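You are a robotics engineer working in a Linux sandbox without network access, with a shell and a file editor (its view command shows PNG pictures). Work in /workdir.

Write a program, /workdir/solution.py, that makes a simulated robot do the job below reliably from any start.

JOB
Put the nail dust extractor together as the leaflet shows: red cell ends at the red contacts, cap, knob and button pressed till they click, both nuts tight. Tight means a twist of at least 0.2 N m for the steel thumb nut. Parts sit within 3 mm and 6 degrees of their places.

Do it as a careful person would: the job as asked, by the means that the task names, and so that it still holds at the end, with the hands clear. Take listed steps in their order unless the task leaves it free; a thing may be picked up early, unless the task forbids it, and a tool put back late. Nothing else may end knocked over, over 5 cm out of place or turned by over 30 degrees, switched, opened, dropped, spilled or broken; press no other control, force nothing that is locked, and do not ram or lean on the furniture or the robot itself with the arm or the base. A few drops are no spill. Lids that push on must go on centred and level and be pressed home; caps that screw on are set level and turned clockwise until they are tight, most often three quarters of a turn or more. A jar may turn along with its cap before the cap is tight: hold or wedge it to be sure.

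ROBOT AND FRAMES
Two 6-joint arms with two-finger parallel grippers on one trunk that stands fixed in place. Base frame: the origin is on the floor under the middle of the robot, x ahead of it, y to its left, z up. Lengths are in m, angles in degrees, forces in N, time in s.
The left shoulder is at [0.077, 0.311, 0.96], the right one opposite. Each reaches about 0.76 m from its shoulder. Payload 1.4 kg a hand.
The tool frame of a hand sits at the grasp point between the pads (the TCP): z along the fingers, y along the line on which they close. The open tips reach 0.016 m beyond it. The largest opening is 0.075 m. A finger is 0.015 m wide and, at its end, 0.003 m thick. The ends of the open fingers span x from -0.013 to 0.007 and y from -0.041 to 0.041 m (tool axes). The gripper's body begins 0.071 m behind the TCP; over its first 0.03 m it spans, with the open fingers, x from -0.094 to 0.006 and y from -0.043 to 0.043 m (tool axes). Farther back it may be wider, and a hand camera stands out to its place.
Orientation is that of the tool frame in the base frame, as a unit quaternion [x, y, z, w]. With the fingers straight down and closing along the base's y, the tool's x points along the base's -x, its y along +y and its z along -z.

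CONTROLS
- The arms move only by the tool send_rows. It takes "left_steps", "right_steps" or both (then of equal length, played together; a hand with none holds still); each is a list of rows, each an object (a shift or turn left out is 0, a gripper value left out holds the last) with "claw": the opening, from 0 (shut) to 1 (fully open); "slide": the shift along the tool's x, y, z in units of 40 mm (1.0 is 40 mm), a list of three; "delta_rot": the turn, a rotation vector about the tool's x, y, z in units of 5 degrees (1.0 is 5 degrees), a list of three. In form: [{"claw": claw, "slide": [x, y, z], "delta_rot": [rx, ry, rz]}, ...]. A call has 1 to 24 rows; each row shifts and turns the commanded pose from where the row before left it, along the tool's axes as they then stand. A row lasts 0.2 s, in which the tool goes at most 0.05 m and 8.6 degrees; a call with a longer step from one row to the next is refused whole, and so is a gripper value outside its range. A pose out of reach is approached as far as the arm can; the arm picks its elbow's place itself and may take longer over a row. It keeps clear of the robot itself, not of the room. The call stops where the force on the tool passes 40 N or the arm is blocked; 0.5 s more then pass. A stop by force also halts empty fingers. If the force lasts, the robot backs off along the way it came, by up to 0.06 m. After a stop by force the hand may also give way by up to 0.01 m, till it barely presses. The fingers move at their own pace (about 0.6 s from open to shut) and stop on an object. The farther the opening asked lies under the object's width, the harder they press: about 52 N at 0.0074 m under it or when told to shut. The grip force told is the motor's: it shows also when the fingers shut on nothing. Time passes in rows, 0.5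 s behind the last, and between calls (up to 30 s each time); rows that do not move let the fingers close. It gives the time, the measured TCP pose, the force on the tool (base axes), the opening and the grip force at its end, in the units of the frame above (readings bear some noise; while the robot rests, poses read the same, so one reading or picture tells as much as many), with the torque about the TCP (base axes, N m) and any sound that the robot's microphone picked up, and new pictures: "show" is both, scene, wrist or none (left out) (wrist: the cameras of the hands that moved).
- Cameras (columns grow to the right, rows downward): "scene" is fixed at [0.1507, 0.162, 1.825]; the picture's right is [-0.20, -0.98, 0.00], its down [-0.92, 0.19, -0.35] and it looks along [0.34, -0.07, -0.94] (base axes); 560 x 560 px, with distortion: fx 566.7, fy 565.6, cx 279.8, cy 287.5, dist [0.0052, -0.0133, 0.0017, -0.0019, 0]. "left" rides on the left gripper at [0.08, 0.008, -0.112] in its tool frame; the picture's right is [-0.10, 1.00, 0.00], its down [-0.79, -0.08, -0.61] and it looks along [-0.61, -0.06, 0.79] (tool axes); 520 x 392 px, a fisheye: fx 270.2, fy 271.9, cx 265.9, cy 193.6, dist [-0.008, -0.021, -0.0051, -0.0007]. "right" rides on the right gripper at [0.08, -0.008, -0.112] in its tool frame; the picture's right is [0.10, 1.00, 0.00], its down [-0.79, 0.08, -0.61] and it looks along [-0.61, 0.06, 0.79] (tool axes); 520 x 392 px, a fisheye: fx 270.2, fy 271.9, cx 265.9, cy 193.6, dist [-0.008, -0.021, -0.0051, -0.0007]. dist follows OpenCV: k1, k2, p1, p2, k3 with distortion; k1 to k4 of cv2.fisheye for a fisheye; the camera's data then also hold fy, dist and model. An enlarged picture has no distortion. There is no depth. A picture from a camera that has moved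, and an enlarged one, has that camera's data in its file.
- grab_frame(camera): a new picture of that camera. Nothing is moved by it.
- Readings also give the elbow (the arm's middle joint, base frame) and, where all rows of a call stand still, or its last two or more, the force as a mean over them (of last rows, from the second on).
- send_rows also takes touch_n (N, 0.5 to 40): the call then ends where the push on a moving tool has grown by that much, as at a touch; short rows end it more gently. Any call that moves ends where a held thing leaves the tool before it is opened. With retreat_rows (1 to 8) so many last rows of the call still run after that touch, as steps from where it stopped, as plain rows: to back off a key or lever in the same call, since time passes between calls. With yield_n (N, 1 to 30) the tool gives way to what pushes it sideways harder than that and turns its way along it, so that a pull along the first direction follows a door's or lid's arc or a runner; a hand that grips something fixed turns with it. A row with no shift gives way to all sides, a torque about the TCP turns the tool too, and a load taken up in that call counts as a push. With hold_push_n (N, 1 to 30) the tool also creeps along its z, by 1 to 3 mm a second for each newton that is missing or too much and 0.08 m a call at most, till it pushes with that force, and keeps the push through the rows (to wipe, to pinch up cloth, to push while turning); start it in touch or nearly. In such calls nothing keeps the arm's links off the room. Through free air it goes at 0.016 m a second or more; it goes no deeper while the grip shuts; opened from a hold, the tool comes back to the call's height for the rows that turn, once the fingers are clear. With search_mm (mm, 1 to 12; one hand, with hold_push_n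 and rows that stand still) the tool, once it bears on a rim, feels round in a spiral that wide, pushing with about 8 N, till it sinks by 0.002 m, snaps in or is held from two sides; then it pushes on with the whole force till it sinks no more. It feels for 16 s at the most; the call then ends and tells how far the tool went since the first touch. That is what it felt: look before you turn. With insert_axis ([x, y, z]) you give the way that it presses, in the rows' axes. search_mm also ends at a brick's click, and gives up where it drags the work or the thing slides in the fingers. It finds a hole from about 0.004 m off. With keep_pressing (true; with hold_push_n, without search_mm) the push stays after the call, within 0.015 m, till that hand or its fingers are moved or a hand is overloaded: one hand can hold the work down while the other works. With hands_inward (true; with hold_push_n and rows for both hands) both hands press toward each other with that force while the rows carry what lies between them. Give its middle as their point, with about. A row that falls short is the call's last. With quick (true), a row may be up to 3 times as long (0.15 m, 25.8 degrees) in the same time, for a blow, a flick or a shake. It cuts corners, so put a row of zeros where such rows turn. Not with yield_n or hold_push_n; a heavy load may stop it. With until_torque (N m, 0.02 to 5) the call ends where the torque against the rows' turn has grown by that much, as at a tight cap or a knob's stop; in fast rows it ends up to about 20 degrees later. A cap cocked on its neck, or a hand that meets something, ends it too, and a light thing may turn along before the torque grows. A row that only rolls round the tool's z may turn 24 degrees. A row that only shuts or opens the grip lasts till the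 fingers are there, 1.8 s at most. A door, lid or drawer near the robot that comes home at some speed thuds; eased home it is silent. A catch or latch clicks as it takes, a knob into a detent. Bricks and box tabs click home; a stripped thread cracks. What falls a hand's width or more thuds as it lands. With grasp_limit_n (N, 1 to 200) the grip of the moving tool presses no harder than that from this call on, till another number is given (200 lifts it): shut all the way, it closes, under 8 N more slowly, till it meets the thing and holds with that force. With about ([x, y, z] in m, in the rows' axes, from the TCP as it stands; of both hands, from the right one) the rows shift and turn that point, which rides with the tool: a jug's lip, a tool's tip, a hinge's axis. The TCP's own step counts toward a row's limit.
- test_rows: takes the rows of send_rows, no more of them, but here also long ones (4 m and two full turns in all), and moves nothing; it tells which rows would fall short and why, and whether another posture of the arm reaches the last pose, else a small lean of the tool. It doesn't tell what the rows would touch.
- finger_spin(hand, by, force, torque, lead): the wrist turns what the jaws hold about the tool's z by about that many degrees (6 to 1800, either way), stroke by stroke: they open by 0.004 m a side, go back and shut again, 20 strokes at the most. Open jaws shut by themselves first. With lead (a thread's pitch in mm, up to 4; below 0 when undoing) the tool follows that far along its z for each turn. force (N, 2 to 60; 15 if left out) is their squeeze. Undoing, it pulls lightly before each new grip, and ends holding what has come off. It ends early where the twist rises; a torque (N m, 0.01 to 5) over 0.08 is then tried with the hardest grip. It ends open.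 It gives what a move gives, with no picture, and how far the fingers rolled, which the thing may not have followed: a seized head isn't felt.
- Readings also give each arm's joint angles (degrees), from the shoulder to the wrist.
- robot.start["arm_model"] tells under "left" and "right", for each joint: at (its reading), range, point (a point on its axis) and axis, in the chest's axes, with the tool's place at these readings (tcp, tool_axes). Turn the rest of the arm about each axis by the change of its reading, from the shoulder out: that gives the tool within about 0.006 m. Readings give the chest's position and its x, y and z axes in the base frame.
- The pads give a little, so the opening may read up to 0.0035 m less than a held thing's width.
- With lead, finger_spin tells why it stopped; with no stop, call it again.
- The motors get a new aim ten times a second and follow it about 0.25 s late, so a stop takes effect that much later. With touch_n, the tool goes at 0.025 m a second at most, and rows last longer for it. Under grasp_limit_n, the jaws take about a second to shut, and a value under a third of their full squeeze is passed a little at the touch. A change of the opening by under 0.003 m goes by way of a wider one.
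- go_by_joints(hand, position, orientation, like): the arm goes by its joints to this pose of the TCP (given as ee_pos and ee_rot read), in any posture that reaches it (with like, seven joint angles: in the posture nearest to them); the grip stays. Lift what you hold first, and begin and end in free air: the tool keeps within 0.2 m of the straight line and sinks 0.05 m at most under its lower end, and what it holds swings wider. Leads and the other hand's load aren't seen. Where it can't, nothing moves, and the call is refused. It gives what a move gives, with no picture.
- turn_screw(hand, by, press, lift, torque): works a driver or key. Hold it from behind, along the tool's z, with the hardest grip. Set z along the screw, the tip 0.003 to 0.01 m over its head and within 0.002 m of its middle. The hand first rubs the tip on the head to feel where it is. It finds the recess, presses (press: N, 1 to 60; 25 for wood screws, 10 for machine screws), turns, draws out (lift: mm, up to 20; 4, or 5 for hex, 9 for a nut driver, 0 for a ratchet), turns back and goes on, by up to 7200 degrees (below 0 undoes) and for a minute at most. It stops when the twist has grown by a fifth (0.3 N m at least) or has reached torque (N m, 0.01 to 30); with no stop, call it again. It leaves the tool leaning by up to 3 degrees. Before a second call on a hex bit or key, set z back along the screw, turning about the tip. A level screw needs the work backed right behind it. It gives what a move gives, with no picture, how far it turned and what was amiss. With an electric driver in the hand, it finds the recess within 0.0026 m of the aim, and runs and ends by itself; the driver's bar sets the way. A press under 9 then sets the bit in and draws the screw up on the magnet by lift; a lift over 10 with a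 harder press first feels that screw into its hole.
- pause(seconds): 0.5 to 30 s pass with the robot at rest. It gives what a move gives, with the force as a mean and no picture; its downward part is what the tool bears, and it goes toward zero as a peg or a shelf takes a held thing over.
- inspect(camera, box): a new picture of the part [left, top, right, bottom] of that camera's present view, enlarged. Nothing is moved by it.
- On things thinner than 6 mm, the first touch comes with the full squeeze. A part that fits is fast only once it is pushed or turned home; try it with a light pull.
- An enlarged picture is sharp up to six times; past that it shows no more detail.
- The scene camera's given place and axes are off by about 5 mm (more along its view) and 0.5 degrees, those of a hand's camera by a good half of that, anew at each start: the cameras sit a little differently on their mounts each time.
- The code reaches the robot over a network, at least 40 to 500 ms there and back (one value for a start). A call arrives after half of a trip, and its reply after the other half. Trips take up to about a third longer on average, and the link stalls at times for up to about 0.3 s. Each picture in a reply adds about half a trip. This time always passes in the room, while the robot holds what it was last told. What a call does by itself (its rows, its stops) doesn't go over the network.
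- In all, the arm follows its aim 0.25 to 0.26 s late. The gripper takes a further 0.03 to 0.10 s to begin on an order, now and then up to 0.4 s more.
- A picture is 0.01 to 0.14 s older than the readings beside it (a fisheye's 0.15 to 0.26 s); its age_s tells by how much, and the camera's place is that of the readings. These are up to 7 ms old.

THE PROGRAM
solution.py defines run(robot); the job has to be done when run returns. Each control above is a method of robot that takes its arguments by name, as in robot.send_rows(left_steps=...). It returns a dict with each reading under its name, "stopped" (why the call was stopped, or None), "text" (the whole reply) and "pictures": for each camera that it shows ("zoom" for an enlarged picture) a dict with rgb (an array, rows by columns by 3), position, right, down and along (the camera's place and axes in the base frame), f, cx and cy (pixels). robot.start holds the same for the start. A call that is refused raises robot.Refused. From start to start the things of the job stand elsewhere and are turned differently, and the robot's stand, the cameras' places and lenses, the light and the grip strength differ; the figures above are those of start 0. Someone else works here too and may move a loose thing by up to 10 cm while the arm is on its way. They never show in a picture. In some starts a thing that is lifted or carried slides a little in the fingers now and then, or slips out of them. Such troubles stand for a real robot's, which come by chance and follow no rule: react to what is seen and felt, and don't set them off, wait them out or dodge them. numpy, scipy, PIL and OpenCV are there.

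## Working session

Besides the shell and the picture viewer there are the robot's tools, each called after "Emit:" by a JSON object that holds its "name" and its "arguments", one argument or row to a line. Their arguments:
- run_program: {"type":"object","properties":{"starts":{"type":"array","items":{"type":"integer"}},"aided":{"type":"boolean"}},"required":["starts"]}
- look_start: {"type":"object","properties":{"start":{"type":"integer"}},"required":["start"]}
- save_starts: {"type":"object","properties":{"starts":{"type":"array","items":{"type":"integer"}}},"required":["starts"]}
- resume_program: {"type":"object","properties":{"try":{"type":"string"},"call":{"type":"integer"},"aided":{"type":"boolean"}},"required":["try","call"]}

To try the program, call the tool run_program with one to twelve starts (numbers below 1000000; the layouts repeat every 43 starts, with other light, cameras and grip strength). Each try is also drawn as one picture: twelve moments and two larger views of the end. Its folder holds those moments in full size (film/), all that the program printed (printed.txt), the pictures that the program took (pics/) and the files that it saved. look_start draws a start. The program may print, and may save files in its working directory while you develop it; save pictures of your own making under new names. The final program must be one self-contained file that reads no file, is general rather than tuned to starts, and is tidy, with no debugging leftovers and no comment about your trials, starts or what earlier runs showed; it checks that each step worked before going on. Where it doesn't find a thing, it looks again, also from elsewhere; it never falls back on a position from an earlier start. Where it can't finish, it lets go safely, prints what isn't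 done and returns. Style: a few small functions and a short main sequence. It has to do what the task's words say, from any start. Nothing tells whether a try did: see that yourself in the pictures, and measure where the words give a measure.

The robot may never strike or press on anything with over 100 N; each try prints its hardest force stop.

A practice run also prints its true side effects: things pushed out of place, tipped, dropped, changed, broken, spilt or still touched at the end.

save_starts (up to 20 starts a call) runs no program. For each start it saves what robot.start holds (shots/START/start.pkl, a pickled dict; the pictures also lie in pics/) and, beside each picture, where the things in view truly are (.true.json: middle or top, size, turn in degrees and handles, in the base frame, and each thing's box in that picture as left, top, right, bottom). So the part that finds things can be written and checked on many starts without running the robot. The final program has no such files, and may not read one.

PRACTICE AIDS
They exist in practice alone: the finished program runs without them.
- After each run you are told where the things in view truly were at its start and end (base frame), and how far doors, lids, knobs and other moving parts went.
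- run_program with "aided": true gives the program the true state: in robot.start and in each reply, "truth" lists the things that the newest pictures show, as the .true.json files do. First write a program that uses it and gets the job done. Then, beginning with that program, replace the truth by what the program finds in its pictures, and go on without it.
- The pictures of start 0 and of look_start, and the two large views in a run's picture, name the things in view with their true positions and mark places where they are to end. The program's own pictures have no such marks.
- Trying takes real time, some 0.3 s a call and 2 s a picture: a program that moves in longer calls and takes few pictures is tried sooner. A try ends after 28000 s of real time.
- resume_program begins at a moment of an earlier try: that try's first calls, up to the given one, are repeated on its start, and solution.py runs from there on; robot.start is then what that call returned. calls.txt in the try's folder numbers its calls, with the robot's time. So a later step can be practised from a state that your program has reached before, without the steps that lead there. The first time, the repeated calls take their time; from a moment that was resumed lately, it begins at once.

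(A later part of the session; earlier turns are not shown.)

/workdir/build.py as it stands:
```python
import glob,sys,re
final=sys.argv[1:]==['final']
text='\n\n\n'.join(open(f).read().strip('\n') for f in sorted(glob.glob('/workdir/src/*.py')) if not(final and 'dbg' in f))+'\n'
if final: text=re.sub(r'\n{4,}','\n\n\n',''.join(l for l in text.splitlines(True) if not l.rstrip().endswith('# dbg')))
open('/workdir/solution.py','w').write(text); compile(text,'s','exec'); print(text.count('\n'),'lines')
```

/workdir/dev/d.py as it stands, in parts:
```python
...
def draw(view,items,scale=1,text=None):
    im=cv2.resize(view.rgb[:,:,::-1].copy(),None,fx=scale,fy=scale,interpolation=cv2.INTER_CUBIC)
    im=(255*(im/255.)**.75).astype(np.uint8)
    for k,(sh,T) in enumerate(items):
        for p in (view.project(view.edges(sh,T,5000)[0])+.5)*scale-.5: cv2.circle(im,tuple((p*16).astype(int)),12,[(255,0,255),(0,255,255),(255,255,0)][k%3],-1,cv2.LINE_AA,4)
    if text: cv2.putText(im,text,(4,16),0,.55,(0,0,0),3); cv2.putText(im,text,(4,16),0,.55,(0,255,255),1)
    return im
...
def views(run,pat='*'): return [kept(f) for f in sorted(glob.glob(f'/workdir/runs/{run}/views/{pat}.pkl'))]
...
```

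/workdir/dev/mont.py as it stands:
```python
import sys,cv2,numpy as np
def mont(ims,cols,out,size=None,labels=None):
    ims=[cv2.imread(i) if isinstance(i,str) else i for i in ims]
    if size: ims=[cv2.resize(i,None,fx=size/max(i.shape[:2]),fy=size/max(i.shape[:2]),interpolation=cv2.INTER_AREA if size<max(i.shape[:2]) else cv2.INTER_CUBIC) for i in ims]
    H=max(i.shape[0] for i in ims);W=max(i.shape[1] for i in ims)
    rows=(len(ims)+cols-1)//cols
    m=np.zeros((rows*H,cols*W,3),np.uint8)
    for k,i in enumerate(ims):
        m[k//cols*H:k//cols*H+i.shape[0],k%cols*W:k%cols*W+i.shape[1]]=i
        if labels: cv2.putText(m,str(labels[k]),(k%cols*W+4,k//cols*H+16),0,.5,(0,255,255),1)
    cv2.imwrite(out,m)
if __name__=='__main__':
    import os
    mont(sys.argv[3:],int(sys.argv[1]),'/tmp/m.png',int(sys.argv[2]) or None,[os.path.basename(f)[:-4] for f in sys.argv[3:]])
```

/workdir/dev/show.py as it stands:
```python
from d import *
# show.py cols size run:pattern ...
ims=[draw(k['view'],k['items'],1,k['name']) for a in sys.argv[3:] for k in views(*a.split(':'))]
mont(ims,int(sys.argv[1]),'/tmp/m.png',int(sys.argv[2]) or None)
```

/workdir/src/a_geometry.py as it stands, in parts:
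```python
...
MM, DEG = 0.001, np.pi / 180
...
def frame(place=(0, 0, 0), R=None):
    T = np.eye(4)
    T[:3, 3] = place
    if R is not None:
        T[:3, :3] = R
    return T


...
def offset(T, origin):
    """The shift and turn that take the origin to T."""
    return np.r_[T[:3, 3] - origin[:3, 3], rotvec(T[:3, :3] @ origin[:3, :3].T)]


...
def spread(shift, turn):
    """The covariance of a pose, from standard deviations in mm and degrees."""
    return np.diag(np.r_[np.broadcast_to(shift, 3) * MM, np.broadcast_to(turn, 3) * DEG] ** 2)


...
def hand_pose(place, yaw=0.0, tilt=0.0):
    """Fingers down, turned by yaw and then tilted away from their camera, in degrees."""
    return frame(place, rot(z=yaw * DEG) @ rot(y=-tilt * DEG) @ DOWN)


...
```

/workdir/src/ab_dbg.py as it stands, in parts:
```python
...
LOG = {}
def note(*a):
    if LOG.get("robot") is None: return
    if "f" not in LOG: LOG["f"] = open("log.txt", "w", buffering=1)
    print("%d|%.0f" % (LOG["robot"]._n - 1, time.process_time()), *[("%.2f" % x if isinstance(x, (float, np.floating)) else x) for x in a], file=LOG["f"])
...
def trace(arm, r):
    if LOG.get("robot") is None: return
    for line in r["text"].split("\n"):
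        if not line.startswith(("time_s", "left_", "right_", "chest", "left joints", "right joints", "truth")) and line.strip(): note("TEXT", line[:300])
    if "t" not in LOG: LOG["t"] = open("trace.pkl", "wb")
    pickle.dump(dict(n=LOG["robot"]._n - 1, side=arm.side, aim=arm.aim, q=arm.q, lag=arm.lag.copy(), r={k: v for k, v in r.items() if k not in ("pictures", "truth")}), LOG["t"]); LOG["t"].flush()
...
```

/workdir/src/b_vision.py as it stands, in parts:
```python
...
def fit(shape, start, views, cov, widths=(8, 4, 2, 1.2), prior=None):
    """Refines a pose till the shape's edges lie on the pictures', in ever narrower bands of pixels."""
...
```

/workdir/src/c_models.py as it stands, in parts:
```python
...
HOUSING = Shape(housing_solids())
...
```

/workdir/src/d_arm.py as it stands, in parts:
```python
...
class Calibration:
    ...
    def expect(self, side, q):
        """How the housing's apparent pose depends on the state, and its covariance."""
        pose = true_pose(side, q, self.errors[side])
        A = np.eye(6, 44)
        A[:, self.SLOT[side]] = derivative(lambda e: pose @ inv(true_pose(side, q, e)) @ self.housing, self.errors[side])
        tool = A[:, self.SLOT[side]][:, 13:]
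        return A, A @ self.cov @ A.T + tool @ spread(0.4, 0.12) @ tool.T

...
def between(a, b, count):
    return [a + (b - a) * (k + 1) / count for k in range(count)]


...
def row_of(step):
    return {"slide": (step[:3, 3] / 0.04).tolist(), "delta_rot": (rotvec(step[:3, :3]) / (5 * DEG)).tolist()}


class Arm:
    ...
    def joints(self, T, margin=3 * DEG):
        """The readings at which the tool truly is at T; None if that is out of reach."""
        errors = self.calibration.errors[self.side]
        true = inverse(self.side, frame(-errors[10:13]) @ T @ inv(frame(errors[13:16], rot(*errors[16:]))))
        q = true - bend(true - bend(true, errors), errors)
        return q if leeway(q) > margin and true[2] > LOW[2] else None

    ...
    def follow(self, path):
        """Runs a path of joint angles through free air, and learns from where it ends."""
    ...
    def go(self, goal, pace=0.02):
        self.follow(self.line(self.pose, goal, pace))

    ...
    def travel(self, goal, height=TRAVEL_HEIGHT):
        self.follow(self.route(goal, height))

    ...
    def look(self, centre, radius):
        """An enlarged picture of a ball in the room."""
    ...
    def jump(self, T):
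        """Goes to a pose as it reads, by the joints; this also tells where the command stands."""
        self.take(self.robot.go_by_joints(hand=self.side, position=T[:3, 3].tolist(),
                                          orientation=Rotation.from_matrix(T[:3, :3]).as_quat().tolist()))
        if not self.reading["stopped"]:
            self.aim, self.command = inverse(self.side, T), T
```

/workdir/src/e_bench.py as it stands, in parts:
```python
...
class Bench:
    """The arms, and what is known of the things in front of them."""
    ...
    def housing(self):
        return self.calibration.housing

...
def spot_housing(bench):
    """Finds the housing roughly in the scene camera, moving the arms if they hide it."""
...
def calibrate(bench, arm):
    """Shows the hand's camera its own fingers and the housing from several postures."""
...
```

```bash
cd /workdir
grep -v "kept\|follow" runs/012_start16/log.txt | sed -n '/=====/,$p' | cut -c1-175 | head -120
```

```text
48|21 ===== motor
48|21 plan motor left cost 0.41 tilt 15.00 62 [ 18.59  28.03 122.8   13.3   -4.77 -10.65] [-39.01  61.98  55.77  50.69   7.56  42.13] 2
51|21 relocated motor 0.66 [-1.48  4.54  1.44 -0.54  2.53  1.87] z 742.24 tilt 1.65
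51|21 plan motor left cost 0.41 tilt 15.00 62 [ 19.93  28.85 120.65  16.2   -5.6   -9.9 ] [-39.01  61.98  55.77  50.69   7.56  42.13] 2
54|21 above motor 0.65 [-0.   -1.04 -0.84  0.8   0.77 -0.22] sd [0.23 0.09 0.29 0.23 0.26 0.23]
56|21 between motor 0.65 [ 0.15 -1.53 -0.84  0.76  0.89 -0.09] sd [0.22 0.08 0.19 0.2  0.23 0.24]
56|21   mend 0 [ 0.    1.    0.   -0.05 -0.52  0.17] tilt [0.48 0.2 ] dz -5.72 [1.15 1.05 0.85]
57|21   mend 1 [ 0.    1.01  0.   -0.08 -0.07  0.2 ] tilt [0.42 0.2 ] dz -5.76 [1.15 1.14 0.85]
58|21   sink 1.01 [ 0.05  0.87 -0.03  0.06  0.02 -0.  ]
59|21   mend 0 [ 0.    0.19  0.   -0.07 -0.18  0.17] tilt [0.48 0.19] dz -1.08 [1.15 1.14 0.85]
60|21   sink 0.19 [ 0.03  0.29 -0.02  0.02  0.   -0.02]
61|21   mend 0 [ 0.   -0.02  0.   -0.07 -0.18  0.17] tilt [0.49 0.18] dz 0.16 [1.15 1.14 0.85]
61|21 closing at [-0.56  0.6  -0.16 -0.31 -0.03 -0.12]
62|21 closed 37.20 38
65|21 held motor 0.63 [-0.04  0.27  0.01  1.06  0.8   0.09] sd [0.24 0.13 0.2  0.28 0.22 0.35]
67|21 housing left 0.63 [-1.44 -1.02 -0.31  0.13 -0.06 -0.02] sd [0.68 0.95 0.72 0.22 0.21 0.14]
67|21   mend 0 [ 0.    0.24  0.   -0.33 -0.09  0.28] tilt [ 0.35 -0.36] dz -1.92 [1.15 1.14 0.85]
68|21   mend 1 [ 0.    0.19  0.   -0.08 -0.12  0.28] tilt [ 0.35 -0.37] dz -1.59 [1.08 1.14 0.85]
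69|21   sink 0.69 [-0.09  0.36 -0.02 -0.01 -0.02 -0.  ]
70|21 after sink [-0.68  0.11  5.19 -0.09  0.38 -0.35] entry 6
71|21   sink 0.30 [-0.05  0.08  0.01  0.01 -0.01 -0.02]
72|21 after sink [-1.31 -0.22  4.89 -0.06  0.44 -0.43]
74|21 TEXT the left tool went since the first touch: [0.0003, -0.0003, 0.0]
74|21 TEXT the left tool went since the first touch: [0.0003, -0.0003, 0.0]
74|21 after search [ 1.22  0.75 -0.38 -0.2  -0.11 -0.8 ] time_s: 170.1
left_ee_pos: [0.454, -0.0295, 0.7778]
left_ee_rot: [-0.026, 0.991, -0.03, 0.127]
left_contact_force: [4.0, -4.1, 10.8]
left_mean force: [-2.49, 1.34, 9.61]
left_moment: [0.34, -0.15, 0.0]
left_grip_width: 0.0372
left_grasp_force: 59.9
left_joint angles: [38.9, 59.7, 0.0, 60.7, 46.3, 96
76|21 after descent [ 1.32  0.26 -0.76 -0.24 -0.34  0.03]
77|21   push 4 [-0.56  0.35 -1.5   0.03  0.01 -0.11] [1.6, -4.3, 18.1]
78|21 after push [ 1.55  0.44 -1.01 -0.33 -0.47 -0.02]
83|21 housing left 0.58 [-0.13 -0.07 -0.2   0.09  0.06 -0.01] sd [0.51 0.56 0.52 0.17 0.17 0.14]
84|22 placed motor 0.61 [-0.21 -0.13  1.86 -0.03  0.45 -0.39] sd [0.25 0.09 0.2  0.21 0.23 0.24]
86|22 ===== fan
87|22 test_rows [0.27 0.33 0.77] left hand would fall short: row 1 (row 1: the arm would meet the robot's body; short by 0.009 m and 1.0 degrees; no clear posture reaches the 
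88|22 test_rows [0.27 0.33 0.77] left hand would fall short: row 1 (row 1: the arm would meet the robot's body; short by 0.017 m and 2.0 degrees; no clear posture reaches the 
89|22 plan fan left cost 0.52 tilt 15.00 50 [  7.43   6.89 151.66  12.54  10.56  53.53] [-38.68  59.24  56.26  50.15  -5.13  -8.23] 6
92|22 relocated fan 0.63 [ 6.48  3.24  0.99  0.4  -0.48  1.11] z 744.46 tilt 0.95
93|22 test_rows [0.27 0.34 0.77] left hand would fall short: row 1 (row 1: the arm would meet the robot's body; short by 0.009 m and 4.0 degrees; no clear posture reaches the 
94|22 test_rows [0.27 0.34 0.77] left hand would fall short: row 1 (row 1: the arm would meet the robot's body; short by 0.018 m and 7.0 degrees; no clear posture reaches the 
95|22 plan fan left cost 0.52 tilt 15.00 50 [  8.59   7.6  150.42  12.69   9.94  53.59] [-38.68  59.24  56.26  50.15  -5.13  -8.23] 6
98|22 above fan 0.55 [ 0.55 -1.26  0.5   0.86  0.44 -0.08] sd [0.18 0.26 0.36 0.35 0.3  0.14]
100|22 between fan 0.55 [-0.2   0.28  0.09  0.74  0.73  0.3 ] sd [0.17 0.26 0.28 0.33 0.29 0.14]
100|23   mend 0 [0.   1.1  0.   0.31 0.6  0.49] tilt [-0.42 -0.07] dz -4.01 [1.08 1.14 0.85]
101|23   mend 1 [ 0.    1.12  0.   -0.24  0.04  0.56] tilt [-0.56 -0.07] dz -3.86 [0.93 1.22 0.85]
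102|23   sink 1.12 [-0.06  1.19 -0.02  0.    0.09 -0.02]
103|23   mend 0 [ 0.   -0.    0.   -0.25  0.07  0.63] tilt [-0.63 -0.06] dz 0.08 [0.93 1.22 0.85]
103|23 closing at [-1.4  -0.26 -0.1   0.61  0.45 -0.62]
104|23 closed 24.70 26
107|23 held fan 0.61 [-0.32  0.09 -0.03 -1.02 -0.31  0.51] sd [0.18 0.23 0.27 0.28 0.28 0.14]
109|23 housing left 0.59 [ 0.29  0.32 -0.48 -0.1   0.05 -0.13] sd [0.62 0.7  0.5  0.17 0.18 0.14]
109|23   mend 0 [ 0.    1.62  0.    0.15  0.07 -0.16] tilt [-0.29  0.05] dz -14.33 [0.93 1.22 0.85]
110|23   mend 1 [ 0.    1.65  0.    0.22  0.19 -0.17] tilt [-0.38  0.13] dz -14.68 [1.1  1.22 0.85]
111|23   mend 2 [ 0.    1.62  0.   -0.06  0.08 -0.17] tilt [-0.34  0.14] dz -14.15 [1.12 1.14 0.85]
112|23   sink 2.12 [-0.11  1.55  0.09  0.03  0.12 -0.01]
113|23 after sink [-1.3  -0.43 27.7   0.37 -0.1   0.04] entry 26.90
114|23   sink 0.30 [-0.03 -0.01  0.08 -0.01  0.    0.01]
115|23 after sink [-1.53 -0.77 28.15  0.32 -0.11  0.02]
117|23 TEXT the left tool went since the first touch: [0.0, -0.0004, -0.0001]
117|23 TEXT the left tool went since the first touch: [0.0, -0.0004, -0.0001]
117|23 after search [ 0.58 -2.6  -0.21 -1.05 -1.35  0.17] time_s: 257.9
left_ee_pos: [0.4538, -0.0278, 0.7992]
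left_ee_rot: [0.409, 0.902, -0.07, 0.122]
left_contact_force: [0.1, -0.2, 10.5]
left_mean force: [-0.26, 0.6, 9.66]
left_moment: [0.16, 0.08, 0.08]
left_grip_width: 0.0247
left_grasp_force: 60.5
left_joint angles: [39.2, 58.0, 0.0, 59.0, 47.4, 85.
119|23 after descent [ 0.36 -2.58 -0.47 -0.42 -0.24  0.17]
120|23   push 4 [-0.91 -0.43 -0.98  0.01  0.02 -0.1 ] [5.6, -3.2, 17.5]
121|23 after push [-0.58 -3.82 -0.68 -0.51 -0.3   0.09]
126|23 housing left 0.57 [-0.09 -1.14 -0.04 -0.02 -0.01 -0.13] sd [0.53 0.53 0.47 0.16 0.17 0.13]
127|23 placed fan 0.30 [-0.68 -0.87  1.64 -1.65  1.28  0.88] sd [0.26 0.34 0.44 0.48 0.42 0.21]
129|23 ===== cap
129|26 plan cap right cost 1.75 tilt 15.00 32 [46.55 70.94 42.06 58.25  5.31 43.96] [33.13 51.67 69.   47.14  0.28 -1.76] 120
134|26 not found
134|26 ===== cell
135|26 plan cell right cost 0.25 tilt 5.00 38 [  3.51   9.88 151.62  15.87  -2.81 -30.77] [46.79 38.56 95.99 44.69  4.53 44.37] 2
139|27 relocated cell 0.70 [ 1.95  0.59  0.65 -2.38 -5.16 -0.42] z 745.43 tilt 7.50
140|27 test_rows [ 0.25 -0.27  0.76] right hand would fall short: row 1 (row 1: the arm would meet the robot's body; short by 0.007 m and 0.0 degrees; no clear posture reaches
141|27 plan cell right cost 0.29 tilt 0.00 38 [  3.78   9.48 152.12  15.07  -2.95 -31.46] [48.25 42.   90.75 50.11  1.1  43.02] 4
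144|27 above cell 0.69 [ 1.    0.81 -2.33  0.46 -0.87  0.17] sd [0.34 0.21 0.39 1.54 0.98 0.28]
146|27 between cell 0.07 [-0.62  0.99 -0.24  0.06  0.07 -0.76] sd [0.74 0.33 0.76 0.95 0.84 0.52]
146|27   mend 0 [ 0.    2.43  0.   -0.39  0.47 -0.56] tilt [-0.41 -0.31] dz -7.46 [1.15 1.05 0.85]
147|27   mend 1 [ 0.    2.48  0.   -0.69 -0.16 -0.61] tilt [-0.31 -0.3 ] dz -7.68 [0.67 1.09 0.85]
148|27   mend 2 [ 0.    2.46  0.   -0.39 -0.14 -0.56] tilt [-0.37 -0.29] dz -7.69 [0.41 1.09 0.85]
149|27   mend 3 [ 0.    2.46  0.   -0.16 -0.14 -0.56] tilt [-0.36 -0.3 ] dz -7.75 [0.35 1.09 0.85]
150|27   sink 2.46 [-0.05  2.2  -0.09  0.29  0.07  0.01]
151|27   mend 0 [ 0.    0.38  0.   -0.45  0.02 -0.43] tilt [-0.52 -0.34] dz -1.15 [0.35 1.09 0.85]
152|27 TEXT right hand out of reach, approached as far as the arm can: row 2 (row 2: the arm would meet the robot's body; short by 0.004 m and 1.0 degrees)
152|27   mend 1 [ 0.    0.37  0.   -0.32 -0.13 -0.55] tilt [-0.35 -0.36] dz -1.17 [0.35 1.09 0.85]
153|27 TEXT right hand out of reach, approached as far as the arm can: row 1 (row 1: the arm would meet the robot's body; short by 0.004 m and 1.0 degrees)
153|27   mend 2 [ 0.    0.36  0.   -0.28 -0.13 -0.55] tilt [-0.35 -0.34] dz -1.11 [0.35 1.09 0.85]
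154|27 TEXT right hand out of reach, approached as far as the arm can: row 1 (row 1: the arm would meet the robot's body; short by 0.005 m and 1.0 degrees)
154|27   mend 3 [ 0.    0.38  0.   -0.28 -0.1  -0.55] tilt [-0.37 -0.35] dz -1.17 [0.35 1.09 0.85]
155|27 TEXT right hand out of reach, approached as far as the arm can: row 1 (row 1: the arm would meet the robot's body; short by 0.005 m and 1.0 degrees)
155|27   mend 4 [ 0.    0.38  0.   -0.28 -0.1  -0.55] tilt [-0.37 -0.35] dz -1.17 [0.35 1.09 0.85]
156|27 TEXT right hand out of reach, approached as far as the arm can: row 1 (row 1: the arm would meet the robot's body; short by 0.005 m and 1.0 degrees)
156|27   mend 5 [ 0.    0.4   0.   -0.27 -0.1  -0.55] tilt [-0.37 -0.36] dz -1.23 [0.35 1.09 0.85]
157|27 TEXT right hand out of reach, approached as far as the arm can: row 1 (row 1: the arm would meet the robot's body; short by 0.005 m and 1.0 degrees)
157|27   sink 0.40 [-0.06 -0.    0.01 -0.04 -0.01  0.02]
158|27   mend 0 [ 0.    1.26  0.   -0.18  0.08 -0.42] tilt [-0.55 -0.32] dz -3.86 [0.35 1.09 0.85]
159|27   sink 1.26 [-0.07 -0.01 -0.01 -0.28 -0.01 -0.01]
160|27 closing at [ 9.95 -0.08  8.    0.65 -2.56  0.32]
161|27 closed 0.00 14
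163|27 ===== cell
164|27 test_rows [ 0.24 -0.27  0.76] left hand would fall short: row 1 (row 1: the arm would meet the robot's body; short by 0.138 m and 12.0 degrees; no clear posture reaches
165|27 test_rows [ 0.24 -0.27  0.76] left hand would fall short: row 1 (row 1: the arm would meet the robot's body; short by 0.16 m and 15.0 degrees; no clear posture reaches 
166|27 test_rows [ 0.24 -0.27  0.76] left hand would fall short: row 1 (row 1: the arm would meet the robot's body; short by 0.18 m and 17.0 degrees; no clear posture reaches 
166|27 no plan
166|27 ===== knob
166|27 plan knob left cost 0.06 tilt 10.00 47.60 [-17.77  28.57 121.56  20.7   -3.29   3.69] [-54.55  55.99  64.17  50.21  -2.85  -1.31] 2
169|28 relocated knob 0.69 [ 5.27  1.52  1.01  1.62 -0.85  3.65] z 746.07 tilt 0.49
169|28 plan knob left cost 0.06 tilt 10.00 47.60 [-17.91  28.69 120.99  20.58  -1.31   7.19] [-54.55  55.99  64.17  50.21  -2.85  -1.31] 2
```

```bash
cd /workdir; cat > dev/lg.sh <<'E'
#!/bin/bash
# lg.sh run from-regex nlines [extra exclusions]
grep -E "^[0-9]+\||Error|Trouble|line [0-9]+, in" /workdir/runs/$1/log.txt | grep -vE "kept|follow|test_rows|${4:-zzzz}" | sed -n "/$2/,\$p" | sed -E 's/^([0-9]+)\|[0-9]+ +/\1 /; s/ +/ /g; s/\[ /[/g; s/ sd \[.*//' | uniq | cut -c1-${W:-150} | head -$3
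E
chmod +x dev/lg.sh; dev/lg.sh 012_start16 "===== knob" 60 "mend|sink [0-9]|plan "; echo; dev/lg.sh 012_start10 "===== motor" 130 "mend|  sink|plan [a-z]|above|housing l|housing r"
```

```text
166 ===== knob
169 relocated knob 0.69 [5.27 1.52 1.01 1.62 -0.85 3.65] z 746.07 tilt 0.49
172 above knob 0.56 [-0.04 -0.11 -0.74 0.21 0.4 -0.56]
174 between knob 0.61 [0.29 0.02 -0.51 0.45 0.19 0.58]
180 closing at [-0.14 -0.26 -0.4 0.3 0.14 0.22]
181 closed 22.60 23.60
184 held knob 0.63 [-0.04 0.13 0.31 0.26 0.06 0.57]
186 housing left 0.64 [-0.3 -2.5 0.55 -0.08 -0.13 -0.04]
191 after sink [-0.43 1.35 8.65 -0.97 0.41 -0.05] entry 9.70
193 after sink [-0.23 1.24 6.71 -0.94 0.43 -0.05]
195 after descent [-0.87 0.17 4.1 0.3 0.43 0.42]
196 TEXT heard: snap
196 push 20 [-1.27 2.33 -5.88 0.29 0.27 -0.08] [1.5, -2.1, 22.3]
197 after push [-0.43 1.02 2.43 0.11 0.45 0.53]
202 housing left 0.63 [-0.41 -0.65 0.3 -0.05 -0.02 -0.03]
203 placed knob 0.64 [-0.77 0.42 3.54 -0.17 0.57 0.53]
205 ===== button
209 relocated button 0.64 [6.53 -0.8 1.24 -10.74 -18.17 -0.34] z 740.52 tilt 18.17
220 above button 0.72 [1.64 1.07 2.88 3.61 -8.3 7.41]
221 TEXT left hand out of reach, approached as far as the arm can: row 9 (row 9: the arm would meet the robot's body; short by 0.003 m and 1.0 degrees
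222 between button 0.72 [-0.66 -0.77 0.57 -0.24 -0.44 0.16]
257 closing at [-14.04 11.79 9.68 -57.42 65.35 4.47]
258 closed 0.00 17
259 Traceback (most recent call last):
 File "solution.py", line 1211, in run
 File "solution.py", line 1241, in main
 File "solution.py", line 798, in travel
 File "solution.py", line 791, in route
 File "solution.py", line 783, in line
 File "solution.py", line 734, in leaning
 raise Trouble("a place is out of reach")
<run_path>.Trouble: a place is out of reach

49 ===== motor
52 relocated motor 0.73 [0.24 -2.63 0.49 2.79 0.94 0.53] z 745.39 tilt 0.68
57 between motor 0.66 [-0.28 0.02 1.01 0.45 0.66 0.02]
65 closing at [0.05 -1.57 0.79 -0.13 0.02 0.58]
66 closed 37.10 38
69 held motor 0.64 [-0.02 0.28 0.34 0.85 0.52 0.49]
75 after sink [-0.03 -0.22 7.33 -0.01 -0.1 -0.3 ] entry 6
77 after sink [0.04 -0.29 7.17 -0.01 -0.11 -0.3 ]
79 TEXT the left tool went since the first touch: [0.0004, -0.0002, 0.0002]
79 after search [0.67 0.08 0.85 -0.55 0.15 -0.22] time_s: 172.5
81 after descent [-0.27 -1.45 0.57 -0.13 -0.17 -0.2 ]
82 push 4 [0.11 1.21 -1.14 0.12 0.11 0.05] [-3.3, 1.8, 16.2]
83 after push [0.42 -0.3 0.49 -0.1 -0.15 -0.12]
89 placed motor 0.64 [-0.12 -0.13 1.96 0.03 0.41 -0.07]
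91 ===== fan
100 no plan
100 ===== cap
103 relocated cap 0.75 [1.9 -3.53 1.41 0.68 0.58 -0.85] z 744.33 tilt 0.40
108 between cap 0.71 [-0.4 -0.96 0.17 0.35 0.16 -0.35]
115 closing at [0.67 0.42 1.9 -0.61 -0.1 0.07]
116 closed 14.30 16
119 held cap 0.65 [0.1 0.16 0.07 1.01 0.67 0.09]
124 after sink [-0.89 -0.9 8.61 -0.12 -0.44 -0.15] entry 8.90
126 after sink [-0.98 -0.82 8.43 -0.1 -0.42 -0.15]
128 left STOP stopped in row 3 (left hand): it sank and bears again, or is held from two sides; the commanded pose is now the measured one
128 TEXT the left tool went since the first touch: [-0.0003, 0.0003, -0.001]
128 TEXT heard: snap
128 TEXT stopped in row 3 (left hand): it sank and bears again, or is held from two sides; the commanded pose is now the measured one
128 left STOP stopped in row 3 (left hand): it sank and bears again, or is held from two sides; the commanded pose is now the measured one
128 TEXT the left tool went since the first touch: [-0.0003, 0.0003, -0.001]
128 TEXT heard: snap
128 TEXT stopped in row 3 (left hand): it sank and bears again, or is held from two sides; the commanded pose is now the measured one
128 after search [0. -0.82 2.12 -0.31 -0.69 -0.06] time_s: 239.7
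130 after descent [-0.58 -0.35 4.61 0.14 0.04 -0.11]
131 push 20 [-1.83 0.65 -5.73 0.36 0.17 -0.06] [0.8, -0.6, 21.3]
132 after push [-1.5 -0.7 2.09 0.22 -0. -0.17]
138 placed cap 0.72 [-0.47 0.57 2.42 0.06 0.22 -0.17]
139 ===== cell
144 relocated cell 0.71 [1.91 1.91 -1.37 -3.18 4.65 -0.96] z 745.91 tilt 4.40
150 between cell 0.74 [-0.3 0.14 0.28 0.72 0.13 -0.27]
153 closing at [-1.3 -0.45 -0.58 -0.53 -0.19 0.03]
154 closed 12.90 14
158 held cell 0.72 [0.13 -0.59 0.43 -1.22 0.17 0.31]
164 after sink [0.5 -0.67 9.04 -0.59 -0.94 0.3 ] entry 9
166 after sink [-0.59 -0.4 8.83 -0.64 -0.89 0.46]
168 TEXT the right tool went since the first touch: [0.0002, 0.0007, -0.0007]
168 after search [0.64 -1.17 2.14 -0.01 -0.8 0.58] time_s: 325.4
170 after descent [0.5 -1.32 2. 0.37 -0.18 0.04]
171 push 10 [-1.18 0. -1.28 0.23 0.14 0.16] [-3.3, 2.8, 22.6]
172 after push [0.75 -1.6 2.04 0.67 -0.28 0.08]
178 placed cell 0.68 [-0.35 0.06 1.02 2.41 -0.41 -0.06]
180 ===== cell
180 ===== knob
184 relocated knob 0.70 [10.71 -3.86 2.27 2.02 3.02 1.83] z 746.78 tilt 0.21
190 between knob 0.62 [-0.2 -0.22 0.4 0.21 0.2 0.8 ]
194 closing at [0.38 0. 0.18 0.36 0.39 -0.33]
195 closed 22.70 23.60
198 held knob 0.61 [0.27 -0.24 -0.41 0.36 -0.29 -0.88]
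208 after sink [1.25 -0.57 12.67 -0.81 -0.88 -0. ] entry 9.70
210 after sink [1.04 -0.84 12.76 -0.81 -0.93 -0.04]
212 TEXT the left tool went since the first touch: [0.0002, -0.0007, 0.0]
212 after search [-0.04 -2.94 11.98 -2.74 -2.3 0.22] time_s: 419.5
214 after descent [0.5 -2.8 11.73 -0.73 -0.67 -0.19]
215 push 20 [-4.33 3.04 -6.34 0.63 0.39 -0.14] [0.5, -3.2, 30.8]
216 after push [-0.69 -2.97 11.53 -0.88 -0.84 -0.29]
217 left STOP stopped in row 1 (left hand): the force on the tool passed its limit at 40 N (the readings are from after the stop); the commanded pose 
217 TEXT stops so far: 1, the hardest at 40 N
217 TEXT stopped in row 1 (left hand): the force on the tool passed its limit at 40 N (the readings are from after the stop); the commanded pose is no
218 TEXT stops so far: 1, the hardest at 40 N
219 TEXT stops so far: 1, the hardest at 40 N
220 TEXT stops so far: 1, the hardest at 40 N
222 placed knob 0.07 [0.61 0.36 -5.56 2.37 1.89 -0.48]
223 TEXT stops so far: 1, the hardest at 40 N
224 TEXT stops so far: 1, the hardest at 40 N
224 ===== button
314 TEXT stops so far: 1, the hardest at 40 N
315 TEXT stops so far: 1, the hardest at 40 N
316 relocated button 0.54 [3.27 -4.22 -5.11 -2.93 -1.19 -0.38] z 739.56 tilt 2.82
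390 no plan
390 ===== wrist rest
390 ===== frame
391 TEXT stops so far: 1, the hardest at 40 N
392 TEXT stops so far: 1, the hardest at 40 N
393 relocated frame 0.56 [-0.12 -1.96 -0.12 -0.03 -2.62 0.53] z 744.32 tilt 2.11
394 TEXT stops so far: 1, the hardest at 40 N
395 TEXT stops so far: 1, the hardest at 40 N
397 TEXT stops so far: 1, the hardest at 40 N
398 between frame 0.54 [-0.19 -0.79 0.01 0.25 0.32 0.04]
399 TEXT stops so far: 1, the hardest at 40 N
400 TEXT stops so far: 1, the hardest at 40 N
401 TEXT stops so far: 1, the hardest at 40 N
402 TEXT stops so far: 1, the hardest at 40 N
402 closing at [-1.4 -0.34 -0.93 -0.2 0.59 -0.05]
403 TEXT stops so far: 1, the hardest at 40 N
403 closed 12.30 13
404 TEXT stops so far: 1, the hardest at 40 N
405 held frame 0.53 [-0.42 0.28 0.05 0.15 0.4 -0.13]
406 TEXT stops so far: 1, the hardest at 40 N
408 TEXT stops so far: 1, the hardest at 40 N
409 TEXT stops so far: 1, the hardest at 40 N
410 TEXT stops so far: 1, the hardest at 40 N
411 TEXT stops so far: 1, the hardest at 40 N
411 after sink [-0.63 0.55 40.74 0.4 -0.1 0.05] entry 46.20
412 TEXT stops so far: 1, the hardest at 40 N
413 TEXT stops so far: 1, the hardest at 40 N
413 after descent [-1.26 -0.73 2.54 0.31 0.05 -0.03]
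414 TEXT stops so far: 1, the hardest at 40 N
414 push 4 [-0.17 0.59 -1.27 0.17 0.01 -0.05] [1.3, 0.0, 3.6]
415 TEXT stops so far: 1, the hardest at 40 N
415 after push [-1.38 -0.7 1.88 0.37 0.02 -0.09]
416 TEXT stops so far: 1, the hardest at 40 N
417 TEXT stops so far: 1, the hardest at 40 N
418 TEXT stops so far: 1, the hardest at 40 N
419 TEXT stops so far: 1, the hardest at 40 N
420 Traceback (most recent call last):
 File "solution.py", line 1211, in run
 File "solution.py", line 1238, in main
 File "solution.py", line 1206, in insert
ValueError: matmul: Input operand 0 does not have enough dimensions (has 0, gufunc core with signature (n?,k),(k,m?)->(n?,m?) requires 1)
```

```bash
cd /workdir
sed -i 's/"chest", "left joints"/"chest", "stop", "left joints"/' src/ab_dbg.py; grep -E "^(19[89]|20[0-9]|21[0-2])\|" runs/012_start10/log.txt | grep -v "follow\|TEXT" | cut -c1-150; grep -E "^(7[0-9]|11[5-8]) " runs/012_start16/calls.txt | tr '\n' ';'; cd dev; ls ../runs/012_start10/views | tail -22 | grep png | tr '\n' ' '; python show.py 4 480 '012_start10:*missed' '012_start16:*held*' '012_start16:*placed_fan'
```

```text
198|30 held knob 0.61 [ 0.27 -0.24 -0.41  0.36 -0.29 -0.88] sd [0.1  0.17 0.19 0.22 0.26 1.3 ]
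198|30   kept views/048_held_knob
200|30 housing left 0.65 [ 2.39 -4.32  1.07 -0.07 -0.19  0.  ] sd [0.81 0.83 0.54 0.15 0.15 0.13]
200|30   kept views/049_housing
200|30   mend 0 [ 0.    1.19  0.   -0.69  0.04 -0.  ] tilt [0.54 0.32] dz -8.47 [1.31 1.39 0.85]
201|30   mend 1 [ 0.    1.18  0.   -0.46  0.11  0.01] tilt [0.48 0.39] dz -8.39 [0.98 1.39 0.85]
202|30   mend 2 [0.   1.19 0.   0.11 0.26 0.05] tilt [0.42 0.51] dz -8.37 [1.07 1.39 0.85]
203|30   mend 3 [ 0.    1.2   0.    0.25 -0.1   0.02] tilt [0.47 0.49] dz -8.40 [1.27 1.42 0.85]
204|30   mend 4 [ 0.    1.19  0.    0.22 -0.16  0.01] tilt [0.51 0.45] dz -8.30 [1.44 1.42 0.85]
205|30   mend 5 [ 0.    1.12  0.   -0.29  0.21  0.03] tilt [0.49 0.57] dz -7.90 [1.31 1.36 0.85]
206|30   mend 6 [ 0.    1.13  0.   -0.04  0.09  0.08] tilt [0.43 0.66] dz -7.93 [1.27 1.37 0.85]
207|30   sink 1.63 [ 0.02  0.75  0.07 -0.07 -0.04 -0.05]
208|30 after sink [ 1.25 -0.57 12.67 -0.81 -0.88 -0.  ] entry 9.70
209|30   sink 0.30 [ 0.    0.07  0.   -0.01  0.   -0.  ]
210|30 after sink [ 1.04 -0.84 12.76 -0.81 -0.93 -0.04]
211|30   kept views/050_missed
212|30 after search [-0.04 -2.94 11.98 -2.74 -2.3   0.22] time_s: 419.5
70 148.1 s send_rows;71 149.8 s send_rows;72 150.7 s send_rows;73 150.9 s inspect;74 170.1 s send_rows;75 171.4 s send_rows;76 172.4 s send_rows;77 174.3 s send_rows;78 175.6 s send_rows;79 176.7 s send_rows;115 237.1 s send_rows;116 237.3 s inspect;117 257.9 s send_rows;118 259.4 s send_rows;049_housing.png 050_missed.png 051_housing.png 052_placed_knob.png 053_relocate_button.png 054_relocate_frame.png 055_above_frame.png 056_between_frame.png 057_held_frame.png 058_housing.png 059_housing.png 
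```

View /tmp/m.png

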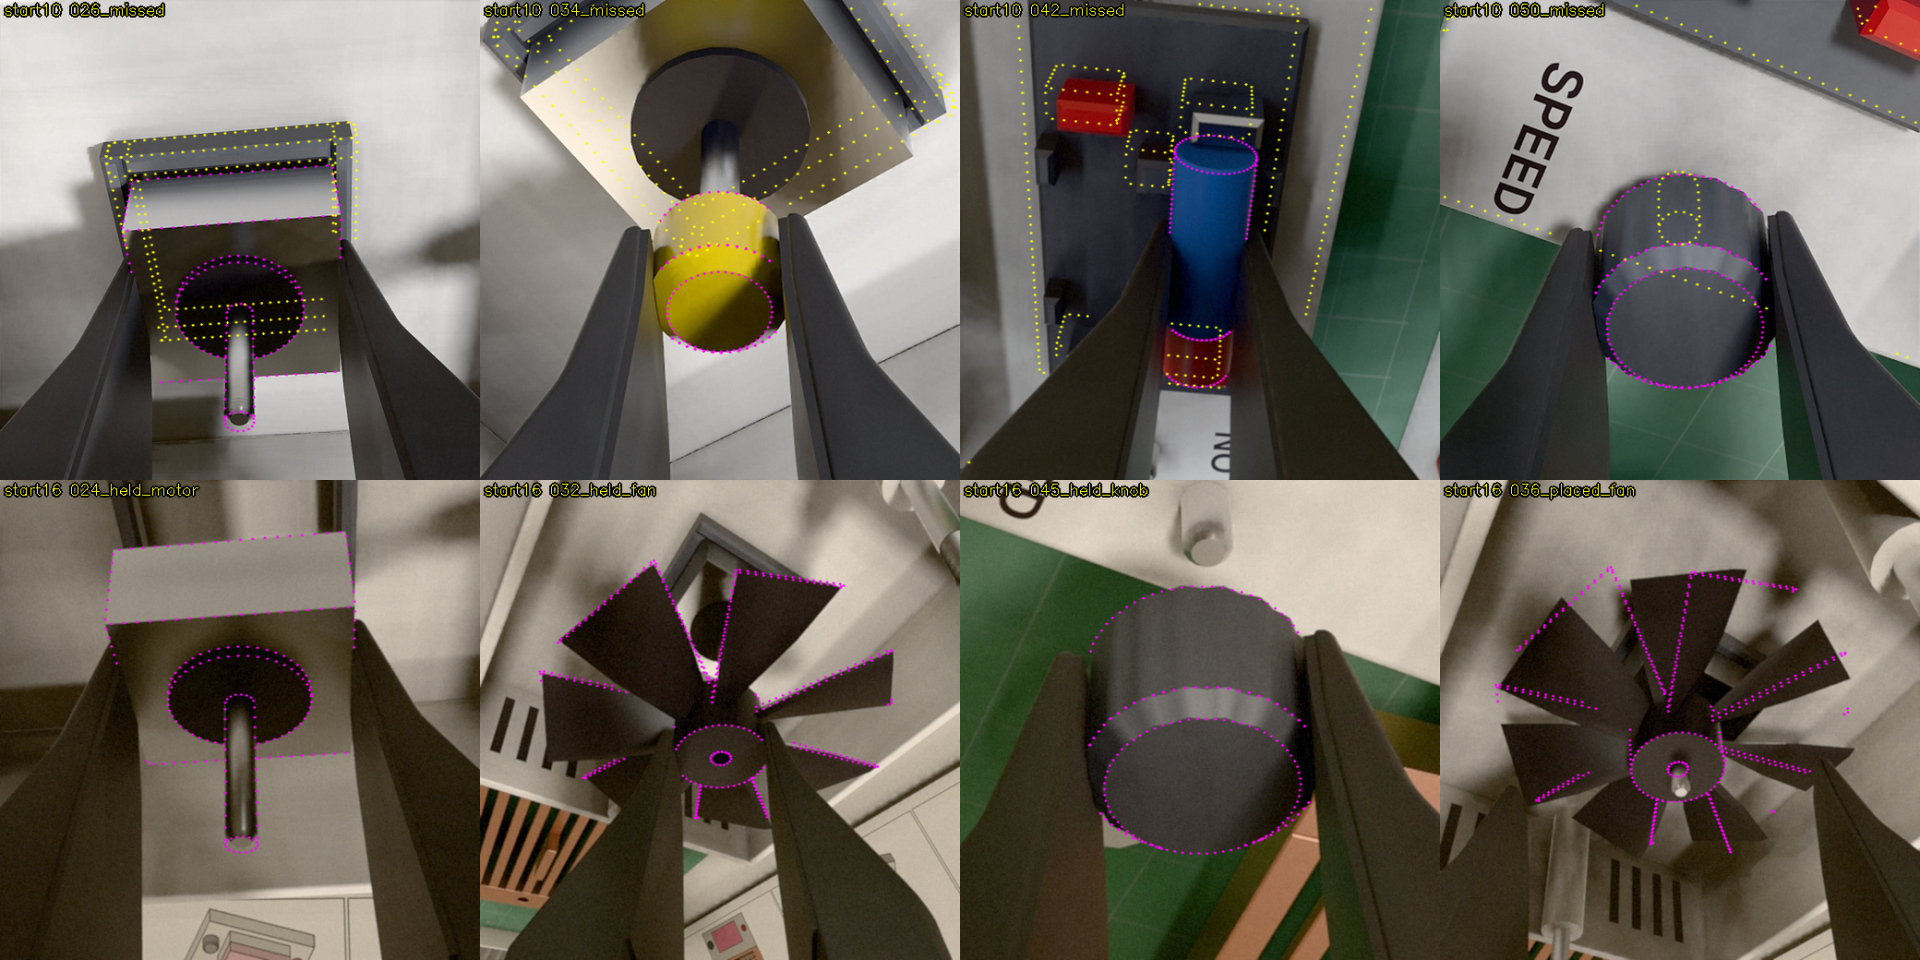

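```bash
cd /workdir/dev; python - <<'E'
from d import *
ims=[]
for run,pats in (('012_start10',('049*','050*','041*','042*')),):
    for p in pats:
        k=views(run,p)[0]; v=k['view']; H=[T for s,T in k['items'] if s is HOUSING][0]
        F=fit(HOUSING,H,[v],spread(3,.3),(30,16,8,4,2))
        print(k['name'],F.support,offset(F.pose,H)*U,np.sqrt(np.diag(F.cov))*U)
        ims.append(draw(v,[(HOUSING,H if 'hous' in k['name'] else F.pose)],1.8))
mont(ims,2,'/tmp/m.png',800)
E
```

```text
start10 049_housing 0.7188583447078822 [-0.01 -0.37  0.67 -0.27 -0.01  0.12] [0.27 0.19 0.32 0.21 0.18 0.12]
start10 050_missed 0.43681467329498125 [-0.8  -0.22  1.58 -0.04  0.06 -0.12] [0.26 0.48 0.82 0.24 0.25 0.19]
start10 041_housing 0.6799686797191913 [-0.24 -0.01  0.35 -0.01  0.01 -0.02] [0.51 0.35 0.63 0.26 0.25 0.19]
start10 042_missed 0.6383892506866036 [-2.2   1.94  0.88  0.21 -0.05  0.22] [0.13 0.26 0.44 0.21 0.23 0.12]
```

View /tmp/m.png

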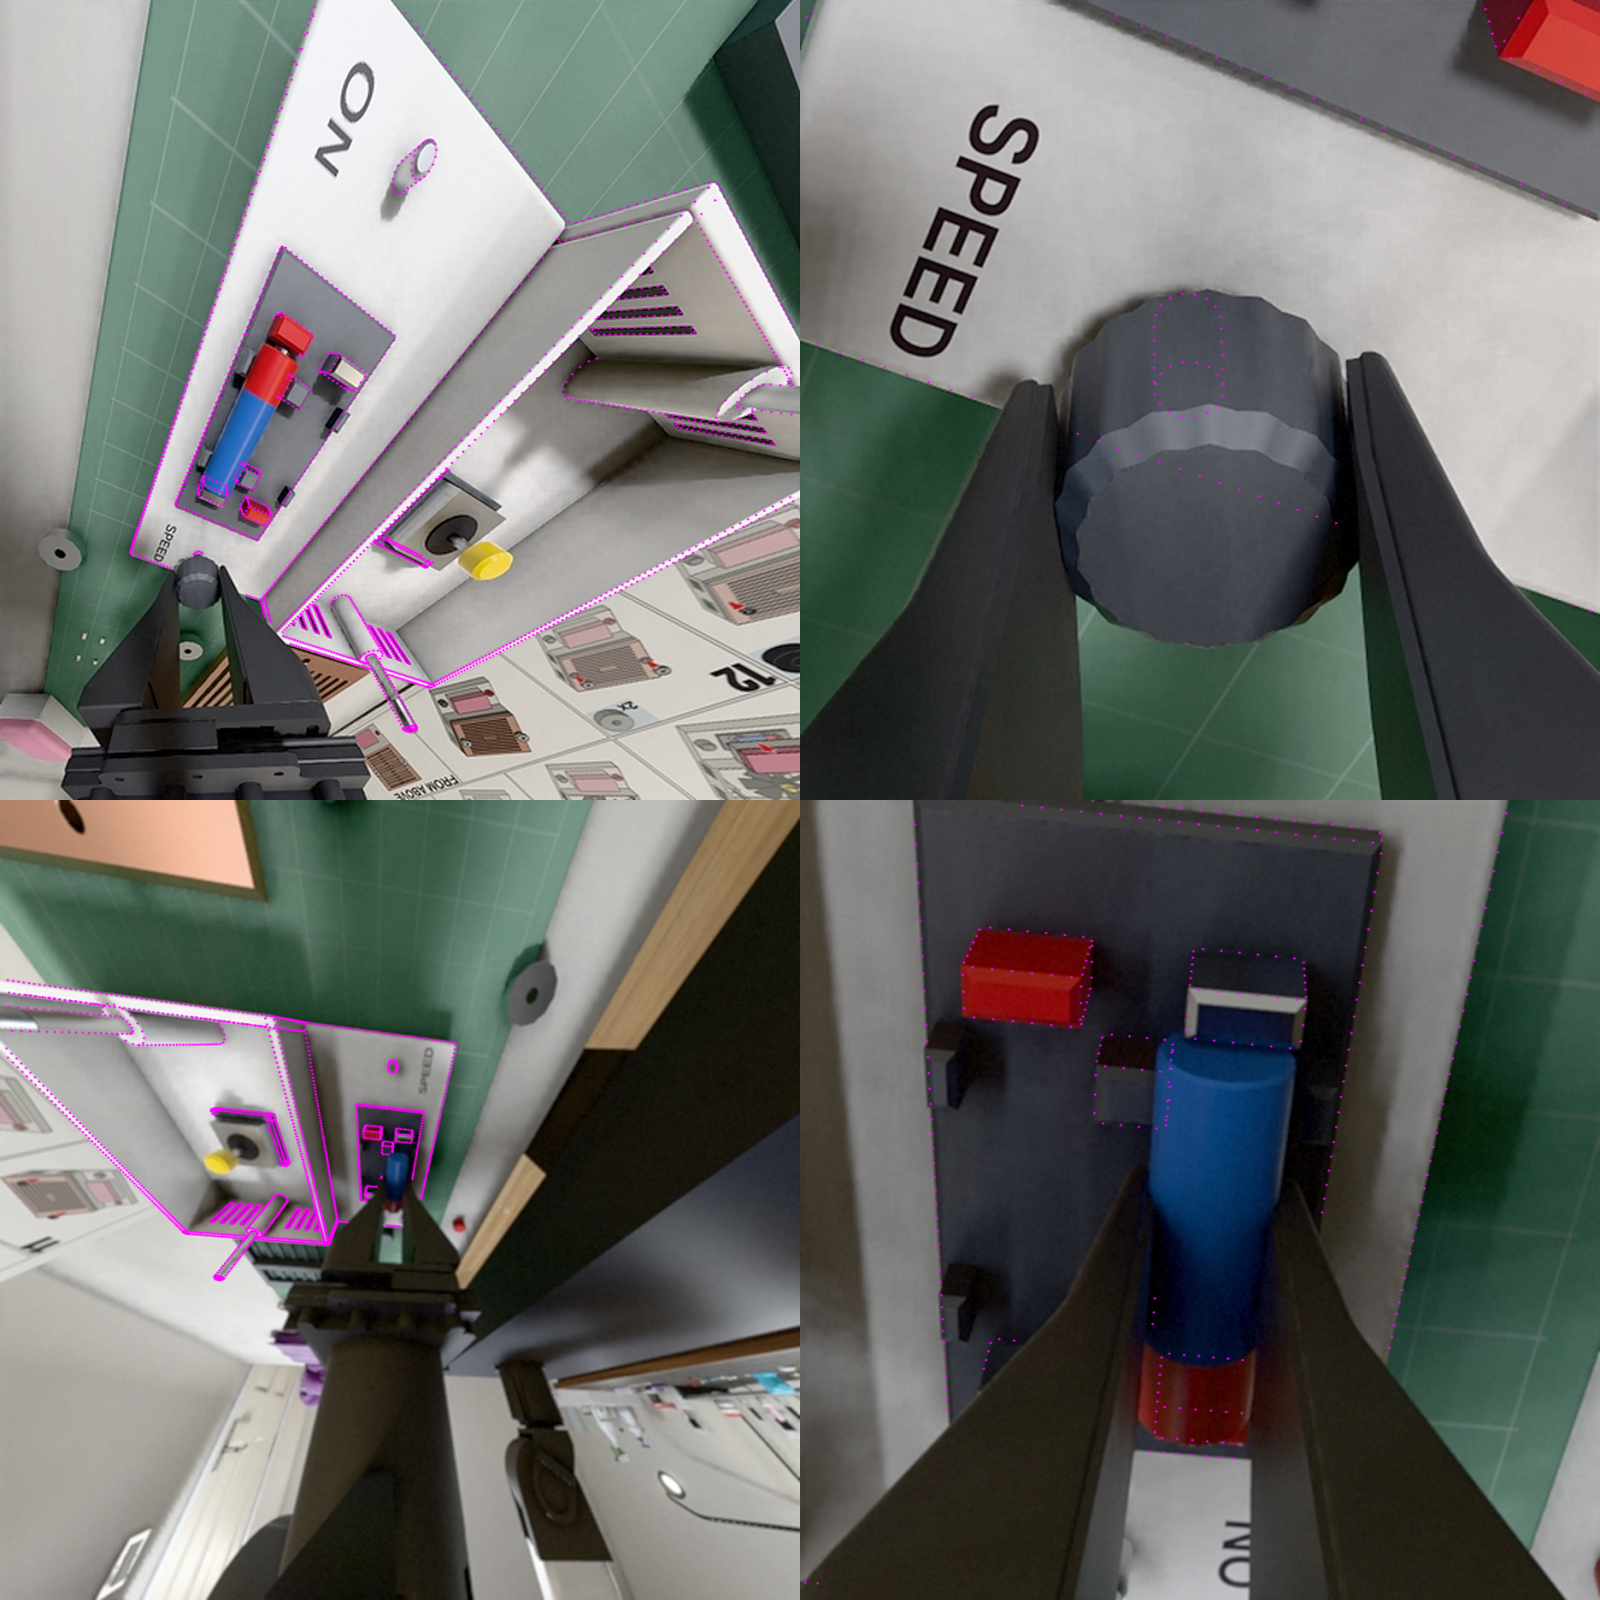

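```bash
cd /workdir; cp src/z_main.py dev/z_main_keep.py; cat > src/z_main.py <<'E'
def run(robot):  # dbg
    try: main(robot)  # dbg
    except Exception: import traceback; note(traceback.format_exc()[-900:]); print("EXC")  # dbg
def main(robot):
    LOG["robot"] = robot  # dbg
    import re
    bench = Bench(robot)
    spot_housing(bench)
    arm = bench.arms["left"]
    calibrate(bench, arm)
    c = bench.housing[:3, 3] + [0, 0, .03]
    arm.travel(hand_pose(c + [0.02, 0, .115], -25, 10)); q0 = arm.q
    for j in range(6):
        for sign in (1, -1, 1, -1):
            e = np.eye(6)[j] * sign * 2 * DEG
            arm.follow(between(arm.q, np.where(e, q0 - e, arm.q), 3) + between(np.where(e, q0 - e, arm.q), np.where(e, q0, arm.q), 4))
            view = arm.look(c, .11)
            F = fit(HOUSING, bench.housing, [view], spread(4, 1), (14, 8, 4, 2, 1.2))
            A = bench.calibration.expect("left", arm.q)[0][:, 6:12]
            note("BL", j, sign, F.support, np.linalg.solve(A, offset(F.pose, bench.housing)) / DEG, offset(F.pose, bench.housing) * U)
    arm.jump(hand_pose((0.33, 0.3, 0.95)))
    rng = np.random.default_rng(1); out = []; t0 = time.time()
    while len(out) < 900 and time.time() - t0 < 200:
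        T = hand_pose((0.36, rng.uniform(-0.1, 0.6), rng.choice([0.76, 0.76, 0.8, 0.86, 0.93])), rng.uniform(-130, 130), rng.uniform(-30, 45))
        E = frame((0.1 - T[0, 3], 0, 0)) @ T
        if arm.joints(T) is None or arm.joints(frame((-0.1, 0, 0)) @ T) is None: continue
        r = robot.test_rows(left_steps=[row_of(inv(arm.command) @ T), row_of(inv(T) @ E)])
        out.append((T, r["text"]))
    pickle.dump(out, open("body.pkl", "wb")); note("body", len(out), time.time() - t0)
    # what a short row does to the command
    arm.jump(hand_pose((0.3, 0.3, 0.85)))
    for rows in ([{"slide": [.5, 0, 0]}] * 7, [{"slide": [-.5, 0, 0]}] * 7):
        r = robot.send_rows(left_steps=rows); note("short", r["left_ee_pos"], r["stopped"], r["time_s"], r["text"][:400].split("time_s")[0], [l for l in r["text"].split("\n") if "row" in l])
E
python build.py
```

```text
1242 lines
```

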